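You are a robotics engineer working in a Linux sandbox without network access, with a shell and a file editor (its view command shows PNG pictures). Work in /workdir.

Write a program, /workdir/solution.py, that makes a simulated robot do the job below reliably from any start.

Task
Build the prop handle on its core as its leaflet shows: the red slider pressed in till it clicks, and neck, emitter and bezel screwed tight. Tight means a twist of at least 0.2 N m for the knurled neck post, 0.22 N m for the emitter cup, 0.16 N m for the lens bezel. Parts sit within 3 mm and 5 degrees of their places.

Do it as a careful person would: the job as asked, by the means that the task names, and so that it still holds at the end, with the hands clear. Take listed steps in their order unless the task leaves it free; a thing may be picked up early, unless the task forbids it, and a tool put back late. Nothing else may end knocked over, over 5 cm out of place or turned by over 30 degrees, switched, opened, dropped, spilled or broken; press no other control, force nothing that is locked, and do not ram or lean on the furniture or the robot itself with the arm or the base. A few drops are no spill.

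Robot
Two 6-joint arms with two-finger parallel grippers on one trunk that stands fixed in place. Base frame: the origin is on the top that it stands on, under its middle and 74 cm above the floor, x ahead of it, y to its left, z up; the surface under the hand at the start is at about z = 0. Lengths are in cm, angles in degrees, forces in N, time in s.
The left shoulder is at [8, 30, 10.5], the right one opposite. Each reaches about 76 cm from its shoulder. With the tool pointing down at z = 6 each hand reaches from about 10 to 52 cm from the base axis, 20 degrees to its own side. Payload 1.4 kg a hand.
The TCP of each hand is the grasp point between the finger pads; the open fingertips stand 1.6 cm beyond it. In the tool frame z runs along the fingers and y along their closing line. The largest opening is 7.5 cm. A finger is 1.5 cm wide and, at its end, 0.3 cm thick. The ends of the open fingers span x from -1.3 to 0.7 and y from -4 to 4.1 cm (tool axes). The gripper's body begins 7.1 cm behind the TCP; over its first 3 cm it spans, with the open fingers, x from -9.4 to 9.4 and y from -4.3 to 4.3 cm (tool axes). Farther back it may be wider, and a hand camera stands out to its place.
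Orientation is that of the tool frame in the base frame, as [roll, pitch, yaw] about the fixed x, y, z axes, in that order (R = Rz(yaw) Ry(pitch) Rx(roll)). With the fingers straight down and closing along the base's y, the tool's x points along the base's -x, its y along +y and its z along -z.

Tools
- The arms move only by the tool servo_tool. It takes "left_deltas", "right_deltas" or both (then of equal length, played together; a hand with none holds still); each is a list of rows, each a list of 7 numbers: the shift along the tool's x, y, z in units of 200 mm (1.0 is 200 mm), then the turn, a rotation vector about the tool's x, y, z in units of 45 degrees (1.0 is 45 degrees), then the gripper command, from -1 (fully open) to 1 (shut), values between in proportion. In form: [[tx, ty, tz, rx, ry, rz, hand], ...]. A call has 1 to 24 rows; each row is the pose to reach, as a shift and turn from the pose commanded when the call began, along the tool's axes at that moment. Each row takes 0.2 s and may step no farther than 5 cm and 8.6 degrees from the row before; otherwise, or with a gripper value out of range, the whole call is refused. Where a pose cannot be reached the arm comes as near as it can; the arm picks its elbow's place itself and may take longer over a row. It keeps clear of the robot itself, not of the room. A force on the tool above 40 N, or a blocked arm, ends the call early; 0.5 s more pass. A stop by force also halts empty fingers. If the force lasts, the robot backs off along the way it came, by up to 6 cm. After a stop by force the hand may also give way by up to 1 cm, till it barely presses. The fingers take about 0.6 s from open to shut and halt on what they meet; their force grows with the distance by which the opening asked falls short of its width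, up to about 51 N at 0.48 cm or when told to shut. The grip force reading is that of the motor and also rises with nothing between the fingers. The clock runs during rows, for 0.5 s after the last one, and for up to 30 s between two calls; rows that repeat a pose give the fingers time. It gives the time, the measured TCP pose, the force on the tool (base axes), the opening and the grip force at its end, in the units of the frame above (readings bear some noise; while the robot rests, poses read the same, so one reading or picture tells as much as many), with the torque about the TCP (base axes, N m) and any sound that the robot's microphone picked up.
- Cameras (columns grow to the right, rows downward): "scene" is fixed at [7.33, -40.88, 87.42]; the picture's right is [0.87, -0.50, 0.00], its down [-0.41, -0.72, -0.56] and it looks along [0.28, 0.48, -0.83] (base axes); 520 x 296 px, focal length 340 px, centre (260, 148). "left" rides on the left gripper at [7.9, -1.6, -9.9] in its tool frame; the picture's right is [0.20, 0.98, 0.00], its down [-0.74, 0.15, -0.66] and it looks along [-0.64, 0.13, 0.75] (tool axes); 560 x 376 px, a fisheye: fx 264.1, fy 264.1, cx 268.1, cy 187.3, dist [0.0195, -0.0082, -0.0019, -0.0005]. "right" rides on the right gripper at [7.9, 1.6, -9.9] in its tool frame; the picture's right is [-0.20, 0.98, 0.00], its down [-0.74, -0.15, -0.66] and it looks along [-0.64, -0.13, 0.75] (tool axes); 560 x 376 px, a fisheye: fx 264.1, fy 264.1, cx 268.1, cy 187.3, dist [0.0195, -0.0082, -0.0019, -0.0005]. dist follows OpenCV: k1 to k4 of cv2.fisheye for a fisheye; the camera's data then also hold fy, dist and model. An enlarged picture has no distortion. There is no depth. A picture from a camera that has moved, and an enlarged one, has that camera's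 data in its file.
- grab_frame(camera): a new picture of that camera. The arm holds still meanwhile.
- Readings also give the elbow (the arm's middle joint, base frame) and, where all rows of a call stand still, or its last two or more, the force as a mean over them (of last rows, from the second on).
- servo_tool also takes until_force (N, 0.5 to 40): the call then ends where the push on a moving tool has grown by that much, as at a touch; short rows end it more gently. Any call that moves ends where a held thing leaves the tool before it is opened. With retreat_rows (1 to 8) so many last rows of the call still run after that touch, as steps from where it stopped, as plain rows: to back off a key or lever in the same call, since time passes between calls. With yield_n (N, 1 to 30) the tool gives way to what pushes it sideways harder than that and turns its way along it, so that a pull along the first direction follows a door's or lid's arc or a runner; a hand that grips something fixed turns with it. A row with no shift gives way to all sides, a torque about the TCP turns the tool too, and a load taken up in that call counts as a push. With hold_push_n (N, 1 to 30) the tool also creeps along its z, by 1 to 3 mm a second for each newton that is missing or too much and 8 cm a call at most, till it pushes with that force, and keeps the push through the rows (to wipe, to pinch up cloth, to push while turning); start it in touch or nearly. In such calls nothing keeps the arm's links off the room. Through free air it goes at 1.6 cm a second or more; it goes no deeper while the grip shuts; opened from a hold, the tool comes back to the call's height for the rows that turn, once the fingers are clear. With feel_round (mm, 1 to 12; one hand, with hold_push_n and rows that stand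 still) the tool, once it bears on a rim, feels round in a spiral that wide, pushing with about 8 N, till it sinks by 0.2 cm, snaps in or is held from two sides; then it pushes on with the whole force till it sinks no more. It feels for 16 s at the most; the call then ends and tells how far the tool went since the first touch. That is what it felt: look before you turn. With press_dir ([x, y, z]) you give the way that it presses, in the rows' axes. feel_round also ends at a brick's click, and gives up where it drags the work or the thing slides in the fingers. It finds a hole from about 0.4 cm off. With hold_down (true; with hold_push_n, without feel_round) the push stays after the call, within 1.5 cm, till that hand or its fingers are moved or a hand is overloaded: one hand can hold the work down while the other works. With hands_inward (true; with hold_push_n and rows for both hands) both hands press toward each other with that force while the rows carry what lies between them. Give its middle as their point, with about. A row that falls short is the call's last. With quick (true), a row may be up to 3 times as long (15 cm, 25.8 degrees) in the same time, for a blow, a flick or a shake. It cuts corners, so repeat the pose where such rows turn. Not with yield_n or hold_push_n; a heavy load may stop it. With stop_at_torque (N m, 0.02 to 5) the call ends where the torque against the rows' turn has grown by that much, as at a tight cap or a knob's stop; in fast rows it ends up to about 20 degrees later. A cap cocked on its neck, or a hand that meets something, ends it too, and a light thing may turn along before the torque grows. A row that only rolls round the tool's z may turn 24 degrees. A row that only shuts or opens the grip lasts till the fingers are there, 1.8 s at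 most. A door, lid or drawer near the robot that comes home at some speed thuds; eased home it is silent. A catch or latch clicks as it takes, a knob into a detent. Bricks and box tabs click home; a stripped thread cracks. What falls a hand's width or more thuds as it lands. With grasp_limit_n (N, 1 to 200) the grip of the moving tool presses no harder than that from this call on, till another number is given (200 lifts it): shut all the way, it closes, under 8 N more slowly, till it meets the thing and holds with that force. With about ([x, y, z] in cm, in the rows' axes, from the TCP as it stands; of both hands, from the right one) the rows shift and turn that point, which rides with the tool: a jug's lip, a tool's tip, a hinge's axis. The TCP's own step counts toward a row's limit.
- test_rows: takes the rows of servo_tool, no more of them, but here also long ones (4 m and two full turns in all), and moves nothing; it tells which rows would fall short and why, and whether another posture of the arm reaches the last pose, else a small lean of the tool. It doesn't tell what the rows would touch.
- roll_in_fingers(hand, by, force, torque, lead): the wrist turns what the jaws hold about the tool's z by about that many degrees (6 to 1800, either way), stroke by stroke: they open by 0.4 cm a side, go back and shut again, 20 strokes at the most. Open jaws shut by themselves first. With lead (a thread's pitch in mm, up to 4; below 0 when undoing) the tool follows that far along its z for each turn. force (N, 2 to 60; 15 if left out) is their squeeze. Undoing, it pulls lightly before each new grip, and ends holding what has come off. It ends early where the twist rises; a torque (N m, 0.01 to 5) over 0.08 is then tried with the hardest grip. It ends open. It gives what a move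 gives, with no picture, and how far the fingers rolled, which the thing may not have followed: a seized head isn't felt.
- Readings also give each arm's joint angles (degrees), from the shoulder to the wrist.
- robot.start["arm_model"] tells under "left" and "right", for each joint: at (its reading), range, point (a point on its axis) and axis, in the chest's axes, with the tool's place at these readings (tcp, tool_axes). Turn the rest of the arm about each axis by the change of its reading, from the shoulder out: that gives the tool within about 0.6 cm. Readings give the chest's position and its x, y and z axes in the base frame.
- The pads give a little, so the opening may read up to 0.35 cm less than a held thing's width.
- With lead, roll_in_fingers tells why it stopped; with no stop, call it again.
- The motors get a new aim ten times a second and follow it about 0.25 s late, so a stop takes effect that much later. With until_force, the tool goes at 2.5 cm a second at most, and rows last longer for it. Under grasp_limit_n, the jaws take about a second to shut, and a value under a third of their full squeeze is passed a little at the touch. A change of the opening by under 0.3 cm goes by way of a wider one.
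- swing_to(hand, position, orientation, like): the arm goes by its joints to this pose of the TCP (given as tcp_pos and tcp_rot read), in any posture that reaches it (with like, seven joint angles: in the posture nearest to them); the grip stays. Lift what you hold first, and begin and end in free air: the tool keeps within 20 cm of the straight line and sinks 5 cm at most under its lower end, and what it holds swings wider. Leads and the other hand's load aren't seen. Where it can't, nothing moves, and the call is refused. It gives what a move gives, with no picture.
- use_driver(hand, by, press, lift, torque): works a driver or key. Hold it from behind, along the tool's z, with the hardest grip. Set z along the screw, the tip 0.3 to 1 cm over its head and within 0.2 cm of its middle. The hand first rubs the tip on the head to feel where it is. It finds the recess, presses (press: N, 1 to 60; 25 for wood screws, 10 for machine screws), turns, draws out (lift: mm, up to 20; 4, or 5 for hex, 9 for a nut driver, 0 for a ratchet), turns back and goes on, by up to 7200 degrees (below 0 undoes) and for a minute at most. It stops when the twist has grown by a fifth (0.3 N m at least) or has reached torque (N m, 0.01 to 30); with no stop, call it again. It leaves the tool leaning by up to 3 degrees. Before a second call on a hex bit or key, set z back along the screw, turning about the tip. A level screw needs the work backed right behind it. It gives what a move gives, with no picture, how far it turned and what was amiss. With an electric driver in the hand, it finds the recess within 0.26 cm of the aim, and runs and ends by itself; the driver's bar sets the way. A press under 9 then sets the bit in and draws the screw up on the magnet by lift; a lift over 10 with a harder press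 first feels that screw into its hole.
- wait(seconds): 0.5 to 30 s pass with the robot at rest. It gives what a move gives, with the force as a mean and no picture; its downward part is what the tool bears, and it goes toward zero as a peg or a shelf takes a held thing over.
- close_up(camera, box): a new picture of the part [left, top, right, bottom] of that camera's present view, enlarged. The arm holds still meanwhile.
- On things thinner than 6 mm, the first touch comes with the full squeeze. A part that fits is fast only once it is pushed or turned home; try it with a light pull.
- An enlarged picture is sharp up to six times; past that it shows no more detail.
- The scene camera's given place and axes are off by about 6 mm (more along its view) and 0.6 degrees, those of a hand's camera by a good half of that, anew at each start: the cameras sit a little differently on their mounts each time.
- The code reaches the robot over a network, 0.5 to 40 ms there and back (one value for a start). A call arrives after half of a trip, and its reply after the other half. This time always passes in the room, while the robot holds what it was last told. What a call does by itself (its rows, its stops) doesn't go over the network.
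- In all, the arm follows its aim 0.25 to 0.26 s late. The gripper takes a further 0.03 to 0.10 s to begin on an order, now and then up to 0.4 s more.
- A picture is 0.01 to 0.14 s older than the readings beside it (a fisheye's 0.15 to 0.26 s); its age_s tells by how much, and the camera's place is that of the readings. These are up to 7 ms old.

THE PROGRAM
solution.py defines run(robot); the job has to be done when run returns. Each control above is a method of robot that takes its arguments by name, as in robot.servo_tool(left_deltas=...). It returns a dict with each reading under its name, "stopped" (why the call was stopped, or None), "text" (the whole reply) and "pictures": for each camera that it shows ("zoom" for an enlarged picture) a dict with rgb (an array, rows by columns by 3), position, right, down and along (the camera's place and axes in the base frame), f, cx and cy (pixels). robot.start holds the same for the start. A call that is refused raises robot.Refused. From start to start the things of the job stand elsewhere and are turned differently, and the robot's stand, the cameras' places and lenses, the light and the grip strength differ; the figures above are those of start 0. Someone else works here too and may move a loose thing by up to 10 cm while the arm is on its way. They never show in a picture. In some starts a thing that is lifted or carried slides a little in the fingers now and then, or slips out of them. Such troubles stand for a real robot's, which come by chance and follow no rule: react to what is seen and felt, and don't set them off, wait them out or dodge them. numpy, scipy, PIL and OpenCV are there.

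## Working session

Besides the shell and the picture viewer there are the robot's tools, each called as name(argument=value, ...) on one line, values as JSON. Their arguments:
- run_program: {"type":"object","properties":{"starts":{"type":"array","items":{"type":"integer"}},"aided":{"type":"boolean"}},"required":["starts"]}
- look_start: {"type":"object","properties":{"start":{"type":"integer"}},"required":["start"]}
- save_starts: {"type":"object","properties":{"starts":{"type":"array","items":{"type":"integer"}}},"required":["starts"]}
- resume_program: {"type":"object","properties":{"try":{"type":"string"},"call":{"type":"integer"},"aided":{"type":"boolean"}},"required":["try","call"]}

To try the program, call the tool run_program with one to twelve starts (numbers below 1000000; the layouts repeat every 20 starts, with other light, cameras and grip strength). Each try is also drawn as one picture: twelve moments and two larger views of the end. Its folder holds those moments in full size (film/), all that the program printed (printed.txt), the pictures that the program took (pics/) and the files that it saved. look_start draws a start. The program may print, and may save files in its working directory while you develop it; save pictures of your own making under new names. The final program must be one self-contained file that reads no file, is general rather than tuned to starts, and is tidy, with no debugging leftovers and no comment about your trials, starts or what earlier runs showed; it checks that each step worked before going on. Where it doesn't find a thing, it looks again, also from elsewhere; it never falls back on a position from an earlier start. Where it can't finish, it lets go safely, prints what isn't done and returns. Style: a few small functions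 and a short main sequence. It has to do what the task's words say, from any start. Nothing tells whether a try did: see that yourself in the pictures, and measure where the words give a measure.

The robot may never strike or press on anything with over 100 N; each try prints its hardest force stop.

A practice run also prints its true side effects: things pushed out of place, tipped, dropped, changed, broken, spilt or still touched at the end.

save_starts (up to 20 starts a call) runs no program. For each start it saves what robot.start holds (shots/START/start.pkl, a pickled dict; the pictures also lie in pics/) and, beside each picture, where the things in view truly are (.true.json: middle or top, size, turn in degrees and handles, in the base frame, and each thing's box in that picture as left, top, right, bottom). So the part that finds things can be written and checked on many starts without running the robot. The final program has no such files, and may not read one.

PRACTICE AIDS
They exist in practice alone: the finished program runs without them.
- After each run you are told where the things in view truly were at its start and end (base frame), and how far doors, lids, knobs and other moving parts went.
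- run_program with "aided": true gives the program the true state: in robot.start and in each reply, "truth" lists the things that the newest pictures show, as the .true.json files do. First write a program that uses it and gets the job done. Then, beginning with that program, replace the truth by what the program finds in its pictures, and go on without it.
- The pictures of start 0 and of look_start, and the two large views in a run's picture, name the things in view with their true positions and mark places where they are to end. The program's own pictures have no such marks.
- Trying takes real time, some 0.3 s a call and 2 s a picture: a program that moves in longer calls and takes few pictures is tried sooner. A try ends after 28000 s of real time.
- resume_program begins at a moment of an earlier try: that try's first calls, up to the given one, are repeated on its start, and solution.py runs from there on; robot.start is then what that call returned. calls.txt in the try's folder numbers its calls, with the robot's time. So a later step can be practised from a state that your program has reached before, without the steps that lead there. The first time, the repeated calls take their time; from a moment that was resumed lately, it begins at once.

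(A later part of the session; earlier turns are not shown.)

```bash
cd /workdir; cat src/f_job.py
```

```text
# ---------------------------------------------------------------- the work

# Where a hand stands to look over the table: x, y to its own side, z and heading.
LOOKOUTS = [(20, 16, 15, -30), (26, 26, 15, 0), (24, 20, 15, -85), (26, 36, 14, 55), (38, 24, 14, -60), (26, 20, 13, -125),
            (24, 40, 12, 100)]


class Workshop:
    """The two arms at the kit."""

    def __init__(self, robot):
        self.robot, self.kit = robot, Kit((33, 3))
        self.arms = [Arm(robot, 'left'), Arm(robot, 'right')]
        self.worker = self.arms[0]  # the arm that has last gone for a part
        self.seat, self.entry = np.eye(4), 0.  # where the present part belongs, and how far above that it enters
        self.mishaps, self.lifted, self.caught = 0, False, False  # caught: its thread or latch has taken it

    def other(self, arm):
        return self.arms[arm is self.arms[0]]

    def around(self, arm):
        """All that an arm has to keep clear of; the other arm comes last."""
        other = self.other(arm)
        return self.kit.obstacles() + [Spheres(other.spheres(other.T, other.gap) + [0, 0, 0, 2])]

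    def entered(self, foot):
        """Whether the present part, with its foot at this place, has begun to go on."""
        offset = foot - self.seat[:3, 3]
        return np.hypot(*offset[:2]) < 1 and offset[2] < self.entry - .3

    def hands(self):
        return [finger for arm in self.arms for finger in arm.fingers()]

    def travel(self, arm, goal, rest=3):
        arm.watching = None
        reply = arm.follow(route(arm, goal, self.around(arm), arm.load), rest=rest)
        if reply['stopped']:
            raise Trouble(f'the {arm.name} arm was stopped on its way: {reply["stopped"]}')

    def room_for(self, arm, T, work, enough):
        """How far an arm at a pose keeps from the other arm at some poses (work), if that is not enough."""
        return min(Spheres(self.other(arm).spheres(W, OPEN)).clearance(arm.spheres(T, OPEN), enough) for W in work)

    def park(self, arm, work=()):
        """Takes an arm back to its side, away from the other arm and its next poses."""
        rests = [pose((x, y * arm.side, 17), leaning(heading * arm.side, 30)) for x, y, heading in ((26, 32, 0), (24, 42, 35))]
        work = [self.other(arm).T, *work]
        self.travel(arm, max(rests, key=lambda T: self.room_for(arm, T, work, 6 + 3 * self.mishaps)), rest=0)

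    def make_way(self, arm, work):
        """Parks the other arm, if it is near these poses of an arm."""
        other, enough = self.other(arm), 3.5 + 3 * self.mishaps
        if self.room_for(other, other.T, work, enough) < enough:
            self.park(other, work)

    # ------------------------------------------------------------ finding

    def find_kit(self):
        """Finds the kit in a hand camera's view: the best of some fits that begin at several places in front of the robot."""
        for x, y, heading in ((22, 26, -25), (26, 30, -50), (24, 28, 0)):
            for arm in self.arms:
                self.travel(arm, pose((x, y * arm.side, 15), leaning(heading * arm.side, 0)))
                view, (J, _) = arm.look(), arm.model.camera_errors(arm.q, arm.play)
                C, guesses = J @ arm.model.C @ J.T + spread([3, 2.5, 0], 0), [(32, y) for y in range(-9, 22, 6)]
                trials = [(Fit([view], Kit(guess).landmarks(), view.eye, C, arm.fingers()), guess) for guess in guesses]
                fit, guess = max(trials, key=lambda trial: trial[0].score)
                if fit.score > .45:
                    return Kit(guess + (fit.x[:3] @ fit.motion[:3, :3])[:2])
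        raise Trouble('the kit is not to be seen')

    def calibrate(self, arm):
        """Looks at the kit from several sides, to learn how the arm differs from its readings."""
        self.travel(arm, pose((30, 28 * arm.side, 15), leaning(0, 30)))
        arm.find_fingers()
        good = 0
        for x, y, z, heading, lean in [(4, 22, 12, 0, 0), (2, 19, 11, -45, 15), (-5, 24, 10, 10, 35), (-5, 26, 17, -20, 20),
                                       (0, 15, 21, -45, 40), (-2, 25, 11, -60, 35), (-8, 16, 14, 0, 25), (4, 30, 14, -40, 25)]:
            T = pose(self.kit.board.p + (x, y * arm.side, z), leaning(heading * arm.side, lean))
            if good < 6 and fits(arm, [T], OPEN, self.around(arm), 1.):
                self.travel(arm, T)
                good += arm.register(arm.look(), self.kit.landmarks(), self.hands()) is not None
        self.park(arm)
        if good < 3:
            raise Trouble(f'the {arm.name} camera does not find the kit')

    def survey(self):
        """Finds the kit, calibrates both arms on it, and finds the parts that lie loose."""
        self.kit = self.find_kit()
        for arm in self.arms:
            self.calibrate(arm)
        self.search()

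    def lookouts(self, near):
        """Arms and their poses from which the table is seen: at first over a point, if one is given, and round it."""
        shift, close = np.random.default_rng(self.mishaps).normal(size=4) * min(self.mishaps, 2), []
        posts = [(arm, pose((x, y * arm.side, z) + shift[:3] * [1.5, 1.5, 0], leaning(heading * arm.side + 8 * shift[3], 0)))
                 for x, y, z, heading in LOOKOUTS for arm in self.arms[::-1]]
        if near is None:
            return posts
        for turn, arm in product((0, 50, -50), (self.worker, self.other(self.worker))):
            heading = bearing(arm, near) + turn + 8 * shift[3]
            close.append((arm, pose(near * [1, 1, 0] + rot(2, heading) @ (-5, 0, 14), leaning(heading, 5))))
        return close + sorted(posts, key=lambda post: np.linalg.norm(post[1][:3, 3] - near))

    def search(self, near=None):
        """Looks over the table from one place after another, till no part is missing."""
        for arm, T in self.lookouts(near):
            if self.kit.missing() and fits(arm, [T], OPEN, self.kit.obstacles(), 1., 2):
                try:
                    self.make_way(arm, [T])
                    arm.opening = OPEN
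                    self.travel(arm, T)
                except Trouble:
                    continue
                self.spot(arm)

    def spot(self, arm):
        """Takes a close look at all that has the colour of a missing part, and notes the parts that it finds."""
        view, blockers = arm.look(), arm.fingers() + self.around(arm)[-1:]
        arm.register(view, self.kit.landmarks(), blockers)
        for name, spot in strangers(view, self.kit, blockers, sorted(self.kit.missing())):
            part = name in self.kit.missing() and recognise(arm.look(spot, 5), name, spot, self.kit, blockers)
            if part:
                part.loose = True
                self.kit.parts.insert(0, part)

    def sight(self, arm, part):
        """Looks whether a waiting part is where it was taken to be, and corrects its pose."""
        arm.register(arm.look(), self.kit.landmarks(), self.hands())
        if self.entered(part.p):
            return
        view = arm.look(part.middle, 4.5)
        if part.loose:
            seen = recognise(view, part.name, part.middle, self.kit, self.hands(), part)
        else:
            others = [other for other in self.kit.landmarks() if other is not part] + self.kit.fittings[:3] + [self.kit.board]
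            seen, fit = refit(view, part, [.4, .4, .08], [.7, .7, 3], self.hands() + others)
            seen = self.kit.levelled(seen, view.eye) if fit.score > .35 else None
        if seen is None:
            if part.loose or self.mishaps:
                self.kit.parts.remove(part)
            raise Trouble(f'the {part.name} is not where it was')
        change, part.T = twist_between(part.T, seen.T, part.middle), seen.T
        if np.linalg.norm(change[:3]) > 1.2 or np.degrees(np.linalg.norm(change[3:])) > 10:
            raise Trouble(f'the {part.name} lies otherwise than it seemed')

    # ------------------------------------------------------------ picking up and putting down

    def pick(self, arm, part, grasp):
        """Takes a waiting part and lifts it clear, unless it has entered: the core might come out of its holder with it."""
        self.worker = arm
        self.make_way(arm, [above(part.T @ grasp, distance) for distance in (0, 6)])
        arm.opening = width_of(part.name, grasp) + 1.6
        self.travel(arm, above(part.T @ grasp, 4))
        self.sight(arm, part)
        G = part.T @ grasp
        arm.follow([above(G, 1.2)], step=1.5, rest=1)
        if arm.follow([G], step=.4, until_force=8)['stopped'] and np.linalg.norm((arm.T - G)[:3, 3]) > .3:
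            arm.follow([above(G, 4)])
            raise Trouble(f'the fingers met something at the {part.name}')
        arm.settle(G, .12)
        arm.grip(0, grasp_limit_n=200)
        arm.load, free = part.at(inv(arm.T) @ part.T), not self.entered(part.p)
        if arm.holds() and free:
            arm.load = squared(arm.load, grasp)
            arm.follow([raised(arm.T, 1.8)], step=.6, free=False)
        if not arm.holds():
            arm.load = None
            arm.grip(width_of(part.name, grasp) + 1.6)
            arm.follow([above(G, 4)], step=2)
            if self.mishaps % 2:
                self.kit.parts.remove(part)
            raise Trouble(f'the fingers have missed the {part.name}')
        self.kit.parts.remove(part)
        self.lifted = True
        if free:
            arm.follow([raised(arm.target, 4)], step=2)
            self.check_grip(arm)

    def check_grip(self, arm):
        if not arm.holds():
            raise Trouble(f'the {arm.load.name} has slipped from the fingers')

    def let_go(self, arm):
        """Opens the fingers and draws the hand back."""
        arm.load = None
        arm.grip(arm.gap + 1.2)
        here = arm.T
        away = [pose(rot(2, heading_of(here)) @ (-4.5, 0, dz)) @ here for dz in (2.5, 1, 4, 0)]
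        arm.follow([max(away, key=lambda T: min(arm.clearance(T, arm.gap, self.around(arm), limit=1.), arm.room(T) / 4))], step=1.5, rest=3)

    def set_down(self, arm):
        """Puts the held part on a free place. It may topple there, so it counts as missing."""
        ways = list(placings(arm, self.kit, arm.load, self.kit.free_places(), self.mishaps, anyhow=True))
        if not ways:
            raise Trouble(f'there is no place to put the {arm.load.name} down')
        G = next((part for part in ways[:30] if self.plan(settled(part, self.kit))), ways[0]).T @ inv(arm.load.T)
        self.make_way(arm, [G, raised(G, 6)])
        self.travel(arm, raised(G, 4), rest=0)
        arm.follow([raised(G, 1.2)], step=1.5, rest=1)
        arm.follow([raised(G, .1)], step=.3, until_force=4)
        arm.load = None
        arm.grip(arm.gap + 1.2)
        arm.follow([raised(G, 4)], step=1.5)

    def rearrange(self, part):
        """Lays a part down in a handier way."""
        places, skews = self.kit.free_places(), [0] if part.name in CLOCKED else [0, -12, 12]
        for arm, grasp in grasps(self.arms, self.kit, part, range(-180, 180, 5), skews, 45 if part.tilt > 135 else 0, self.mishaps):
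            if any(placings(arm, self.kit, part.at(inv(grasp)), places, 0)):
                self.pick(arm, part, grasp)
                return self.set_down(arm)
        self.kit.parts.remove(part)

    # ------------------------------------------------------------ leading a part to its seat

    def plan(self, part):
        return plan(self.arms, self.kit, part, self.seat, self.entry, self.mishaps)

    def watch(self, arm, point, work):
        """Brings an arm to where its camera sees a point from the side of the other hand's poses (work)."""
        best = heading_of(work[0]) - 85 * arm.side
        if arm.watching is not None and abs(arm.watching[0] - best) < 25 and np.linalg.norm(arm.watching[1] - point) < 3:
            if self.room_for(arm, arm.T, work, 3.5) >= 3.5:
                return
        for heading in sorted(range(-120, 121, 10), key=lambda h: abs(h - best) + .3 * abs(h - bearing(arm, point))):
            for distance, height, lean in ((11, 9, 48), (14, 10, 50), (7, 8, 50), (13, -6, 63), (9, -4, 63)):
                T = pose(point + rot(2, heading) @ (-distance, 0, height), leaning(heading, lean))
                if fits(arm, [T], OPEN, self.kit.obstacles(), 1.) and self.room_for(arm, T, work, 4) >= 4:
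                    arm.opening = OPEN
                    self.travel(arm, T)
                    arm.watching = heading, point
                    return
        raise Trouble(f'the {arm.name} arm finds no place to watch from')

    def bring(self, name):
        """Takes a part and holds it over the stack. Gives the arm, and the seats to which it can turn the part."""
        part = next((part for part in self.kit.parts if part.name == name), None)
        if part is None:
            raise Trouble(f'the {name} is not to be seen')
        way, entered = self.plan(part), self.entered(part.p)
        if way is None:
            if not entered:
                self.rearrange(part)
            raise Trouble(f'no grasp fits the {name} as it lay')
        (arm, grasp, seats), height = way, part.p[2] - self.seat[2, 3] if entered else self.entry
        start = raised(seats[len(seats) // 2], height)
        work = [raised(start, dz) @ grasp for dz in (0, 4, -min(9, height))]
        self.make_way(arm, work)
        self.pick(arm, part, grasp)
        if not self.entered(part.p):
            self.travel(arm, raised(start, 2.5) @ inv(arm.load.T), rest=0)
        self.watch(self.other(arm), start[:3, 3], work)
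        return arm, seats

    def measure(self, arm, point, doubt):
        """Sees from both hands how the held part lies to the stack, and corrects its pose in the hand."""
        held, axes, blockers = arm.held, np.kron(np.eye(2), arm.T[:3, :3]), self.hands()
        x, C = np.zeros(6), axes @ spread(np.array([1, .4, 1]) * doubt, np.array([3, 10, 3]) * doubt) @ axes.T
        if held.name != 'slider' and not is_across(held.name, inv(arm.load.T)):
            C[5, 5] += np.radians(10 * doubt) ** 2
        origin, seen = apply(arm.T, PAD * UP), 0
        for eye in (arm, self.other(arm)):
            view, moved = eye.look(point, 3.4), held.at(twist(x, origin) @ held.T)
            anchor = eye.register(view, self.kit.stack, blockers + [moved], enough=.3, doubt=.1)
            sight = unit(point - view.eye)
            depth, nod = np.r_[.25 * sight, 0, 0, 0], np.r_[0, 0, 0, np.radians(2) * unit(np.cross(sight, UP))]
            noise = spread(.02, .5) + np.outer(depth, depth) + np.outer(nod, nod)
            fit = Fit([view], [moved], origin, C + noise, blockers + self.kit.stack)
            if anchor and fit.score > .3:
                x, C = fit.update(x, C, np.eye(6), noise)
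                seen += 1
        arm.load = held.at(inv(arm.T) @ twist(x, origin) @ held.T)
        return seen

    def align(self, arm, goal, doubt=.3):
        """Holds the part at a goal near the stack, as both cameras see it."""
        sightings = 0
        for _ in range(5):
            arm.rest()
            self.check_grip(arm)
            before = arm.held.T
            seen = self.measure(arm, before[:3, 3] + .3 * UP, doubt)
            change, doubt = twist_between(before, arm.held.T), .15 if seen == 2 else .5
            arm.settle(goal @ inv(arm.load.T))
            sightings += seen
            if seen == 2 and np.linalg.norm(change[:3]) < .15 and np.degrees(np.linalg.norm(change[3:])) < 2:
                return
        if sightings < 2:
            raise Trouble(f'the {arm.load.name} is not to be seen in the hand')

    def height(self, arm, seat):
        return arm.held.p[2] - seat[2, 3]

    def lead_down(self, arm, seat, depth, slack):
        """Lowers the held part to depth cm over its seat. Where it meets something, it is aligned anew."""
        entry = min(self.entry, self.height(arm, seat))
        for attempt in range(7):
            aim = pose(rot(2, 90 * attempt) @ (.12 * (attempt > 1), 0, 0)) @ seat
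            if attempt or not self.entered(arm.held.p):
                arm.follow([raised(seat, entry + .6) @ inv(arm.load.T)], step=.8, rest=1)
                self.align(arm, raised(aim, entry + .3))
            for dz, step in ((max(entry - 1.6, depth), .2), (depth, .5)):
                if arm.follow([raised(aim, dz) @ inv(arm.load.T)], step=step, until_force=5 + attempt, free=False)['stopped'] or dz == depth:
                    break
            self.check_grip(arm)
            if self.height(arm, seat) < depth + slack:
                return
            entry = min(entry, self.height(arm, seat))
        raise Trouble(f'the {arm.load.name} does not go on')

    def eyes(self, arm, point):
        """The arms as they stand, and then as they see a point from elsewhere."""
        yield from (arm, self.other(arm))
        for eye in (arm, self.other(arm)):
            try:
                eye.watching = None
                self.watch(eye, point, [self.other(eye).T])
                yield eye
            except Trouble:
                continue

    def check_seat(self, arm, done=True, expected=True):
        """Makes sure that the topmost part sits as it should. If not, it is struck off the stack and waits where it is seen."""
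        *rest, part = self.kit.stack
        sightings = []
        for eye in self.eyes(arm, part.middle):
            view = eye.look(part.middle, 4.5)
            eye.register(view, rest + [self.kit.holder], self.hands() + [part], enough=.3, doubt=.1)
            guesses = [part.at(part.T @ pose(R=rot(2, turn))) for turn in range(0, 360, 3 if part.name in DRAG else 360)]
            seen, fit = max((refit(view, guess, [.06, .06, .15], [.5, .5, 4], self.hands() + rest) for guess in guesses),
                            key=evidence)
            turn = wrapped(heading_of(seen.T) - heading_of(part.T)) * (part.name in DRAG)
            likely = expected or part.name in COLOURS and coloured(view, seen, self.hands() + rest)
            score = fit.score - .2 * (not likely) - (fit.x[2] < -.25)
            if score > .35 and done and fit.x[2] < .25 and abs(turn) < 3:
                part.T = part.T @ pose(R=rot(2, turn))
                return
            sightings.append((score, seen))
        self.kit.stack.pop()
        score, seen = max(sightings, key=lambda sighting: sighting[0])
        if score > .4:
            self.kit.parts.insert(0, seen)
        raise Trouble(f'the {part.name} does not sit on the stack as it should')

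    def leave(self, arm, seat):
        """Leaves the held part at its seat."""
        self.kit.stack.append(arm.load.at(seat))
        self.let_go(arm)
        self.check_seat(arm)

    # ------------------------------------------------------------ the three ways to mount a part

    def slip_on(self, arm, seats):
        """Lowers a part on to the stack, as far as the hand can go."""
        seat, lowest = seats[len(seats) // 2], min(self.entry, self.height(arm, seats[0]))
        while lowest > .05 and fits(arm, [raised(seat, max(lowest - .2, .05)) @ inv(arm.load.T)], arm.gap + .3, self.kit.obstacles(), .1):
            lowest = max(lowest - .2, .05)
        self.lead_down(arm, seat, lowest, .3)
        self.leave(arm, seat)

    def press_in(self, arm, seats):
        """Leads a part into its slot and presses it till it clicks."""
        self.lead_down(arm, seats[0], .1, .9)
        for force in (1.5, 3, 4.5, 6):
            if not arm.clicked:
                arm.press(raised(seats[0], .1) @ inv(arm.load.T), force)
        arm.press(seats[0] @ inv(arm.load.T), 0)
        if not arm.clicked:
            raise Trouble(f'the {arm.load.name} has not clicked')
        self.caught = True
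        self.leave(arm, seats[0])

    def screw_on(self, arm, seats):
        """Screws a part on, stroke by stroke, till it is tight."""
        seats = seats[len(seats) // 2 - 5:][:11]
        self.lead_down(arm, seats[5], THREAD - .1, .3)
        (pitch, tight, _), grasp, height = SCREWED[arm.load.name], inv(arm.load.T), self.height(arm, seats[0])
        self.make_way(arm, [T @ grasp for T in seats[::2]])
        self.caught, opening, stroke, drag = True, arm.gap + 1, seats[5:], []
        for _ in range(50):
            heights = height - .1 - pitch * np.arange(len(stroke)) * STEP / 360
            if arm.follow([raised(T, dz) @ grasp for T, dz in zip(stroke, heights)][1:], turn=8, free=False, stop_at_torque=tight)['stopped']:
                if self.tighten(arm, seats, grasp, opening, np.median(drag or 0) + 1.6 * tight):
                    return self.leave(arm, seats[0])
            drag.append(arm.moment[2])
            height, stroke = max(heights[-1] + .1, 0), seats
            self.regrip(arm, [raised(T, height) @ grasp for T in seats], opening)
        raise Trouble(f'the {arm.load.name} does not get tight')

    def regrip(self, arm, stroke, opening):
        """Opens the fingers, goes back to the beginning of a stroke and grips again."""
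        arm.grip(opening)
        arm.follow([T for T in stroke[:0:-1] if wrapped(heading_of(T) - heading_of(arm.T)) > 3] + stroke[:1], turn=8, rest=1)
        arm.grip(0)
        self.check_grip(arm)

    def tighten(self, arm, seats, grasp, opening, torque):
        """Turns on in small steps till the twist, read at rest, has come to torque."""
        self.regrip(arm, [T @ grasp for T in seats], opening)
        turn, twists = 0, [0.]
        while np.mean(twists[-2:]) <= torque and turn < STEP * (len(seats) - 2):
            turn += SCREWED[arm.load.name][2]
            arm.follow([seats[0] @ pose(R=rot(2, -turn)) @ grasp], free=False, rest=3)
            twists.append(arm.moment[2])
        arm.follow([arm.T], free=False)
        return np.mean(twists[-2:]) > torque

    # ------------------------------------------------------------ mishaps

    def empty_hand(self):
        """Lets a part go that is on the stack or lost, and puts any other down."""
        arm = self.worker
        if arm.load:
            if self.caught or arm.gap < .3 or self.entered(arm.held.p):
                self.let_go(arm)
            else:
                arm.follow([raised(arm.T, 2)], step=1)
                self.set_down(arm)

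    def recover(self, name):
        """Empties the hand and finds the part again. Tells whether it has slid down to its seat by itself."""
        self.empty_hand()
        near, simple = apply(self.worker.T, PAD * UP), name not in (*SCREWED, 'slider')
        if self.lifted and name in self.kit.missing() and np.linalg.norm((near - self.seat[:3, 3])[:2]) < 6:
            self.kit.stack.append(Body(name, SHAPES[name], raised(self.seat, THREAD * (name in SCREWED))))
            try:
                self.check_seat(self.worker, done=simple, expected=False)
                return True
            except Trouble:
                pass
        self.search(near)
        return False

    def mount(self, name, height):
        """Mounts the next part, with its foot at this height. After a mishap it clears up and tries again."""
        (self.seat, self.entry), self.lifted, self.caught = self.kit.seat(name, height), False, False
        work = self.press_in if name == 'slider' else self.screw_on if name in SCREWED else self.slip_on
        for self.mishaps in range(14):
            try:
                if not (self.mishaps and self.recover(name)):
                    work(*self.bring(name))
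                return
            except Trouble as trouble:
                print(f'Mishap: {trouble}.')
                if self.caught:
                    break
        self.empty_hand()
        raise Trouble(f'the {name} could not be mounted')


def run(robot):
    shop, to_do = Workshop(robot), list(LEAFLET)
    try:
        shop.survey()
        while to_do:
            shop.mount(*to_do[0])
            to_do.pop(0)
        print('The handle is built.')
    except Trouble as trouble:
        print(f'Stopped: {trouble}. Not mounted: {", ".join(name for name, _ in to_do)}.')
    for arm in shop.arms:
        try:
            shop.park(arm)
        except Trouble as trouble:
            print(f'Not parked: {trouble}.')
```

```bash
cd /workdir; cat src/a_geom.py src/b_vision.py
```

```text
"""Builds the prop handle on its core, as its leaflet shows.

The hands' cameras are fitted to the kit, which also calibrates the arms. Every part is then measured in
the fingers against its seat, from two sides, before it goes on. Units: cm, degrees, N (twists: radians).
"""
import copy
from functools import lru_cache
from itertools import product

import cv2
import numpy as np
from numpy.lib.stride_tricks import sliding_window_view
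from scipy.spatial import ConvexHull
from scipy.spatial.distance import cdist
from scipy.spatial.transform import Rotation

UP = np.array([0., 0., 1.])


class Trouble(Exception):
    """A step has not worked."""


# ---------------------------------------------------------------- poses

def unit(v):
    return v / (np.linalg.norm(v, axis=-1, keepdims=True) + 1e-12)


def rotv(v):
    return Rotation.from_rotvec(v).as_matrix()


def rot(axis, degrees):
    """Rotation about the x (0), y (1) or z (2) axis."""
    c, s, i, j = np.cos(np.radians(degrees)), np.sin(np.radians(degrees)), (axis + 1) % 3, (axis + 2) % 3
    R = np.eye(3)
    R[i, i], R[i, j], R[j, i], R[j, j] = c, -s, s, c
    return R


def pose(p=(0, 0, 0), R=np.eye(3)):
    T = np.eye(4)
    T[:3, :3], T[:3, 3] = R, p
    return T


def inv(T):
    return pose(-T[:3, 3] @ T[:3, :3], T[:3, :3].T)


def apply(T, points):
    return np.asarray(points, float) @ T[:3, :3].T + T[:3, 3]


def raised(T, dz):
    return pose(dz * UP) @ T


def twist(x, origin):
    """The motion that turns by x[3:] about origin and shifts by x[:3]."""
    R = rotv(x[3:])
    return pose(origin + x[:3] - R @ origin, R)


def twist_between(A, B, origin=None):
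    """The twist about origin (A's own, if none is given) that carries pose A to pose B."""
    D, origin = B @ inv(A), A[:3, 3] if origin is None else origin
    return np.r_[apply(D, origin) - origin, Rotation.from_matrix(D[:3, :3]).as_rotvec()]


def angle(u, v):
    return np.degrees(np.arccos(np.clip(unit(u) @ unit(v), -1, 1)))


def wrapped(degrees):
    return (degrees + 180) % 360 - 180


def heading_of(T):
    """How far a pose is turned about the upright."""
    return np.degrees(np.arctan2(-T[0, 1], T[1, 1]))


def spread(shift, turn):
    """Covariance of a twist, from standard deviations in cm and degrees."""
    return np.diag(np.r_[np.ones(3) * shift, np.ones(3) * np.radians(turn)] ** 2 + 1e-10)


# ---------------------------------------------------------------- shapes

class Lathe:
    """A solid of revolution about z. Its profile of (radius, height) runs from the foot outward and up."""
    CELL = .02

    def __init__(self, *profile):
        self.profile = np.array(profile, float)
        self.steps = np.diff(self.profile, axis=0)
        self.lengths, self.normals = np.linalg.norm(self.steps, axis=1), unit(self.steps)[:, ::-1] * [1, -1]
        self.radius, self.top = self.profile.max(0)
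        self.foot = self.profile[:, 1].min()
        self.middle, self.extent = (self.foot + self.top) / 2 * UP, np.hypot(self.radius, (self.top - self.foot) / 2)
        cells = np.round((self.profile - [0, self.foot - .1]) / self.CELL).astype(np.int32)
        self.mask = cv2.erode(cv2.fillPoly(np.zeros(cells.max(0)[::-1] + 6, np.uint8), [cells], 1), np.ones((3, 3)))

    def edges(self, eye, step, fine):
        """Points (step apart) and tangents of the rims and flanks, without details smaller than fine."""
        points, tangents = [np.zeros((0, 3))], [np.zeros((0, 3))]
        for i, (r, z) in enumerate(self.profile[1:-1]):
            a = np.linspace(0, 2 * np.pi, max(8, int(2 * np.pi * r / step)), endpoint=False)
            out = np.c_[np.cos(a), np.sin(a)]
            facing = np.c_[out @ eye[:2] - r, np.full(len(a), eye[2] - z)] @ self.normals[i:i + 2].T > 0
            crease = self.lengths[i + 1] > fine and self.normals[i] @ self.normals[i + 1] < .8
            out = out[facing.any(1) if crease else facing[:, 0] != facing[:, 1]]
            points.append(np.c_[r * out, np.full(len(out), z)])
            tangents.append(np.c_[-out[:, 1], out[:, 0], np.zeros(len(out))])
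        for i in np.flatnonzero((self.normals[:, 0] > .1) & (self.lengths > fine)):
            (r, z), (nr, nz), n = self.profile[i], self.normals[i], max(1, int(self.lengths[i] / step))
            cosine = (nr * r + nz * (z - eye[2])) / (nr * np.hypot(*eye[:2]) + 1e-9)
            rz = np.linspace(*self.profile[i:i + 2], 2 * n + 1)[1::2]
            for sign in (-1, 1) if abs(cosine) < 1 else ():
                a = np.arctan2(eye[1], eye[0]) + sign * np.arccos(cosine)
                points.append(np.c_[rz[:, 0] * np.cos(a), rz[:, 0] * np.sin(a), rz[:, 1]])
                tangents.append(np.tile([-nz * np.cos(a), -nz * np.sin(a), nr], (n, 1)))
        return np.concatenate(points), np.concatenate(tangents)

    def hides(self, points, eye):
        d = unit(eye - points)
        a, b = (d[:, :2] ** 2).sum(1) + 1e-9, (points[:, :2] * d[:, :2]).sum(1)
        root = np.sqrt(np.maximum(b * b - a * ((points[:, :2] ** 2).sum(1) - self.radius ** 2), 0))
        ends = np.sort(([self.foot, self.top] - points[:, 2:]) / (d[:, 2:] + 1e-9), axis=1)
        near = np.maximum(np.maximum((-b - root) / a, ends[:, 0]), .05)
        far = np.minimum(np.minimum((-b + root) / a, ends[:, 1]), np.linalg.norm(eye - points, axis=1))
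        hidden = far > near
        q = points[hidden, None] + d[hidden, None] * np.linspace(near[hidden], far[hidden], 24).T[..., None]
        hidden[hidden] = self.holds(q).any(1)
        return hidden

    def holds(self, points):
        cells = np.stack([points[..., 2] - self.foot + .1, np.hypot(points[..., 0], points[..., 1])], -1) / self.CELL
        cells = np.clip(np.round(cells).astype(int), 0, np.array(self.mask.shape) - 1)
        return self.mask[cells[..., 0], cells[..., 1]] > 0

    def distance(self, points):
        offsets = np.c_[np.hypot(points[:, 0], points[:, 1]), points[:, 2]][:, None] - self.profile[:-1]
        along = ((offsets * self.steps).sum(2) / self.lengths ** 2).clip(0, 1)
        return np.linalg.norm(offsets - along[..., None] * self.steps, axis=2).min(1) * np.where(self.holds(points), -1, 1)


class Hull:
    """The convex solid round some corners. A hollow one only shows its edges and hides nothing."""

    def __init__(self, corners, hollow=False):
        self.corners, self.hollow = np.array(corners, float), hollow
        hull = ConvexHull(self.corners)
        self.planes, self.top = hull.equations, self.corners[:, 2].max()
        self.middle = self.corners.mean(0)
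        self.extent = np.linalg.norm(self.corners - self.middle, axis=1).max()
        self.creases = [(f, g, np.delete(hull.simplices[f], k)) for f, others in enumerate(hull.neighbors)
                        for k, g in enumerate(others) if f < g and self.planes[f, :3] @ self.planes[g, :3] < .9999]

    def edges(self, eye, step, fine):
        points, tangents = [np.zeros((0, 3))], [np.zeros((0, 3))]
        facing = self.planes[:, :3] @ eye + self.planes[:, 3] > 0
        for f, g, ends in self.creases:
            if facing[f] != facing[g] or facing[f] and self.planes[f, :3] @ self.planes[g, :3] < .6:
                a, b = self.corners[ends]
                n = max(1, int(np.linalg.norm(b - a) / step))
                points.append(np.linspace(a, b, 2 * n + 1)[1::2])
                tangents.append(np.tile(unit(b - a), (n, 1)))
        return np.concatenate(points), np.concatenate(tangents)

    def hides(self, points, eye):
        depth = -(points @ self.planes[:, :3].T + self.planes[:, 3]) - .01
        rate = (eye - points) @ self.planes[:, :3].T + 1e-12
        near = np.where(rate < 0, depth / rate, 0).max(1).clip(0)
        return (np.where(rate > 0, depth / rate, 1).min(1).clip(None, 1) > near) & (not self.hollow)

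    def distance(self, points):
        return (points @ self.planes[:, :3].T + self.planes[:, 3]).max(-1)


def block(xs, ys, zs, hollow=False):
    return Hull([(x, y, z) for x in xs for y in ys for z in zs], hollow)


class Body:
    """Some shapes at a pose."""
    loose = False  # true of a part that has no peg or rest to hold it

    def __init__(self, name, shapes, T):
        self.name, self.shapes, self.T, self.height = name, shapes, T, max(shape.top for shape in shapes)

    @property
    def p(self):
        return self.T[:3, 3]

    @property
    def middle(self):
        return apply(self.T, self.height / 2 * UP)

    @property
    def tilt(self):
        return angle(self.T[:3, 2], UP)

    def at(self, T):
        return Body(self.name, self.shapes, T)

    def clearance(self, spheres, limit):
        """The least distance from spheres (rows of x, y, z, radius), if it is under limit."""
        local = (spheres[:, :3] - self.p) @ self.T[:3, :3]
        for shape in self.shapes:
            near = np.linalg.norm(local - shape.middle, axis=1) - spheres[:, 3] < shape.extent + limit
            if near.any():
                limit = min(limit, (shape.distance(local[near]) - spheres[near, 3]).min())
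        return limit


class Spheres:
    """An obstacle made of spheres."""

    def __init__(self, spheres):
        self.spheres, self.T, self.shapes = spheres, np.eye(4), [self]

    def hides(self, points, eye):
        offsets = self.spheres[:, :3] - eye
        along = np.clip(unit(points - eye) @ offsets.T, 0, np.linalg.norm(points - eye, axis=1)[:, None])
        return ((offsets ** 2).sum(1) - along ** 2 < self.spheres[:, 3] ** 2).any(1)

    def clearance(self, spheres, limit):
        return min(limit, (cdist(spheres[:, :3], self.spheres[:, :3]) - spheres[:, 3:] - self.spheres[:, 3]).min())


# ---------------------------------------------------------------- fitting shapes to pictures

class View:
    """A picture, its camera's pose T and its colour gradients."""

    def __init__(self, picture, T=None):
        axes = np.array([picture[k] for k in ('right', 'down', 'along')]).T
        self.T = pose(picture['position'], Rotation.from_matrix(axes).as_matrix()) if T is None else T
        self.rgb, self.f, self.dist = picture['rgb'], picture['f'], picture.get('dist')
        self.centre, self.size = np.array([picture['cx'], picture['cy']]) - .5, np.array(self.rgb.shape[1::-1])
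        self.tones = np.sqrt(self.rgb.astype(np.float32) / 255 + .02)
        self.gradients = self.slopes(self.tones, .8 if self.dist is not None else 1.2)

    @staticmethod
    def slopes(tones, blur):
        smooth = cv2.GaussianBlur(tones, (0, 0), blur)
        return cv2.Sobel(smooth, cv2.CV_32F, 1, 0) / 8, cv2.Sobel(smooth, cv2.CV_32F, 0, 1) / 8

    def shrunk(self, times):
        view = copy.copy(self)
        view.tones = cv2.resize(self.tones, None, fx=1 / times, fy=1 / times, interpolation=cv2.INTER_AREA)
        view.f, view.centre, view.size = self.f / times, (self.centre + .5) / times - .5, np.array(view.tones.shape[1::-1])
        view.gradients = self.slopes(view.tones, .8)
        return view

    @property
    def eye(self):
        return self.T[:3, 3]

    def bend(self, t):
        return 1 + sum(k * t ** (2 * i + 2) for i, k in enumerate(self.dist))

    def project(self, points):
        v = (np.asarray(points, float) - self.eye) @ self.T[:3, :3]
        if self.dist is None:
            return v[..., :2] / np.maximum(v[..., 2:], 1e-3) * self.f + self.centre
        t = np.arctan2(np.linalg.norm(v[..., :2], axis=-1, keepdims=True), v[..., 2:]).clip(0, 1.6)
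        return unit(v[..., :2]) * t * self.bend(t) * self.f + self.centre

    def ray(self, pixels):
        d = (np.asarray(pixels, float) - self.centre) / self.f
        if self.dist is None:
            return unit(np.concatenate([d, np.ones_like(d[..., :1])], -1)) @ self.T[:3, :3].T
        t = r = np.linalg.norm(d, axis=-1, keepdims=True)
        for _ in range(6):
            t = r / self.bend(t)
        return np.concatenate([unit(d) * np.sin(t), np.cos(t)], -1) @ self.T[:3, :3].T

    def shows(self, points, margin=4):
        u = self.project(points)
        inside = ((u > margin) & (u < self.size - margin)).all(-1)
        return inside if self.dist is None else inside & (np.linalg.norm(u - self.centre, axis=-1) < 1.05 * self.f)


def sample(image, pixels):
    grid = pixels.reshape(-1, pixels.shape[-2], 2).astype(np.float32)
    return cv2.remap(image, grid[..., 0], grid[..., 1], cv2.INTER_LINEAR).reshape(*pixels.shape[:-1], -1)


def unhidden(view, points, bodies):
    keep = view.shows(points)
    for body in bodies:
        local = inv(body.T)
        for shape in body.shapes:
            keep[keep] = ~shape.hides(apply(local, points[keep]), apply(local, view.eye))
    return keep


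def outline(view, bodies, blockers=(), spacing=3):
    """The bodies' visible edges: points, pixels, normals in the picture, and the index of the body."""
    rows = [np.zeros((0, 7))]
    for i, body in enumerate(bodies):
        eye = apply(inv(body.T), view.eye)
        pixel = np.linalg.norm(eye - [0, 0, np.clip(eye[2], 0, body.height)]) / view.f
        for shape in body.shapes:
            points, tangents = shape.edges(eye, spacing * pixel, 5 * pixel)
            rows.append(np.c_[apply(body.T, points), tangents @ body.T[:3, :3].T, np.full(len(points), i)])
    rows = np.concatenate(rows)
    rows = rows[unhidden(view, rows[:, :3], [*bodies, *blockers])]
    pixels = view.project(rows[:, :3])
    along = unit(view.project(rows[:, :3] + .01 * rows[:, 3:6]) - pixels)
    return rows[:, :3], pixels, along[:, ::-1] * [-1, 1], rows[:, 6].astype(int)


def nearest_edges(view, pixels, normals, reach):
    """How far along each normal the picture has an edge, and how clear it is (0 to 1)."""
    steps = np.arange(-reach - .5, reach + .51, .5)
    gx, gy = (sample(g, pixels[:, None] + normals[:, None] * steps[:, None]) for g in view.gradients)
    nx, ny = normals[:, None, :1], normals[:, None, 1:]
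    across, along = np.linalg.norm(gx * nx + gy * ny, axis=-1), np.linalg.norm(gx * ny - gy * nx, axis=-1)
    middle = across[:, 1:-1]
    peak = (middle >= across[:, :-2]) & (middle > across[:, 2:]) & (middle > 1.5 * along[:, 1:-1])
    i, j = np.arange(len(pixels)), (peak * middle / (middle + .015) * np.exp(-(steps[1:-1] / reach) ** 2)).argmax(1)
    a, b, c = across[i, j], across[i, j + 1], across[i, j + 2]
    return steps[j + 1] + peak[i, j] * .25 * (a - c) / np.minimum(a - 2 * b + c, -1e-9), peak[i, j] * b * b / (b * b + .01 ** 2)


class Matcher:
    """Slides outlines over the edges of a view that is shrunk so many times, by up to span of its pixels."""

    def __init__(self, view, shrink, span):
        gx, gy = view.shrunk(shrink).gradients
        xx, yy, xy = (gx * gx).sum(2), (gy * gy).sum(2), (gx * gy).sum(2)
        field = cv2.GaussianBlur(np.dstack([xx - yy, 2 * xy]) / (xx + yy + .012 ** 2)[..., None], (0, 0), 1.)
        field = np.pad(field.transpose(2, 0, 1), ((0, 0), (span, span + 1), (span, span + 1)))
        self.shrink, self.windows = shrink, sliding_window_view(field, (2, 2 * span + 1, 2 * span + 1))[0]

    def match(self, pixels, normals):
        """How well the edges agree with an outline, at each shift."""
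        x, y = np.round((pixels + .5) / self.shrink - .5).astype(int).T
        weights = np.c_[normals[:, 0] ** 2 - normals[:, 1] ** 2, 2 * normals[:, 0] * normals[:, 1]].astype(np.float32)
        return np.tensordot(weights, self.windows[y, x]) / (len(x) + 8)


class Fit:
    """The twist x about origin, of prior covariance C, that lays some bodies on their edges in some views.

    It gives the motion, what the edges tell about x (information), and the share found (score) of all edge points (count).
    """

    def __init__(self, views, bodies, origin, C, blockers=(), guesses=3):
        self.views, self.bodies, self.origin, self.C, self.blockers = views, bodies, origin, C, blockers
        self.stiffness = np.linalg.inv(C)
        starts, reach = self.search(guesses)
        trials = [self.refine(x, (reach, reach * .7, reach * .5), 6) for x in starts]
        best = max(trials, key=lambda trial: trial[2] - .002 * trial[0] @ self.stiffness @ trial[0])
        self.x, self.information, self.score, self.count = self.refine(best[0], (max(3, reach / 2), 3, 2.5), 3)
        self.motion = twist(self.x, origin)

    def moved(self, x):
        return [body.at(twist(x, self.origin) @ body.T) for body in self.bodies]

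    def shift_maps(self, view, root):
        """For each body in a view: its middle, the picture's shrink, and how well it matches at each shift."""
        points, pixels, normals, index = outline(view, self.bodies, self.blockers)
        if len(points) < 12:
            return []
        strays = [view.project(apply(twist(x, self.origin), points)) - pixels for x in root.T]
        stray = 3 * np.sqrt(np.square(strays).sum(0)).max(1).mean()
        shrink = int(np.clip(np.ceil(max(stray / 45, view.f / np.linalg.norm(points - view.eye, axis=1).mean() / 25)), 1, 5))
        matcher = Matcher(view, shrink, int(np.clip(stray / shrink, 4, 60)))
        owns = [np.flatnonzero(index == i)[::shrink] for i in np.flatnonzero(np.bincount(index) > 8)]
        return [(view, points[own].mean(0), shrink, matcher.match(pixels[own], normals[own]).clip(0) ** 2) for own in owns]

    def search(self, guesses):
        """A random search over the prior that narrows step by step; gives some distinct good twists."""
        root, random = np.linalg.cholesky(self.C), np.random.default_rng(0)
        maps = [m for view in self.views for m in self.shift_maps(view, root)]
        if not maps:
            return [np.zeros(6)], 4
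        z = random.normal(size=(8000, 6)) * 1.3
        widest = max(len(m[3]) for m in maps) / 90
        for k, slack in enumerate((7, 5, 3, 2, 1, 1, 0)):
            slack, x, shifts = int(slack * widest + .5), z @ root.T, []
            turns, score = rotv(x[:, 3:]), -.004 * (z ** 2).sum(1) * np.sqrt(len(maps))
            for view, middle, shrink, match in maps:
                shifts.append((view.project(turns @ (middle - self.origin) + self.origin + x[:, :3]) - view.project(middle)) / shrink)
                match = cv2.GaussianBlur(cv2.dilate(match, np.ones((2 * slack + 1,) * 2)), (0, 0), .3 + slack / 2)
                score += sample(match, shifts[-1][None] + len(match) // 2)[0, :, 0]
            order = np.argsort(-score)[:200]
            x, shifts = x[order], np.concatenate(shifts, 1)[order]
            z = np.r_[z[order], np.repeat(z[order], 15, 0) + random.normal(size=(3000, 6)) * .4 * .72 ** k]
        chosen = []
        for i in range(len(x)):
            if len(chosen) < guesses and all(np.abs(shifts[i] - shifts[j]).max() > 3 for j in chosen):
                chosen.append(i)
        return x[chosen], 2 + 2 * max(m[2] for m in maps)

    def refine(self, x, reaches, spacing):
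        """Robust least squares on the distances to the nearest edges."""
        for reach in reaches:
            rows = [np.zeros((0, 8))]
            for view in self.views:
                points, pixels, normals, _ = outline(view, self.moved(x), self.blockers, spacing)
                if len(points):
                    g = np.stack([((view.project(points + 1e-3 * e) - pixels) * normals).sum(1) for e in np.eye(3)], 1) / 1e-3
                    lever = np.cross(points - self.origin - x[:3], g)
                    rows.append(np.column_stack([g, lever, *nearest_edges(view, pixels, normals, max(reach, 2))]))
            rows = np.concatenate(rows)
            J, offset, clear, step = rows[:, :6], rows[:, 6], rows[:, 7], np.zeros(6)
            for _ in range(5):
                weight = clear / (1 + ((offset - J @ step) / (max(reach, 2) / 3)) ** 2) ** 2 * spacing / 12
                information = J.T @ (J * weight[:, None])
                step = np.linalg.solve(information + self.stiffness, J.T @ (weight * offset) - self.stiffness @ x)
            x = x + step
        return x, information, (clear * (np.abs(offset - J @ step) < 1.2)).sum() / (len(J) + 5), len(J)

    def update(self, x, C, J, noise):
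        """A Kalman step on a state x of covariance C, of which this fit has seen J times the error."""
        own = np.linalg.inv(self.information + 1e-3 * self.stiffness)
        gain = C @ J.T @ np.linalg.inv(J @ C @ J.T + noise + own)
        return x + gain @ (self.x + own @ self.stiffness @ self.x), C - gain @ J @ C
```

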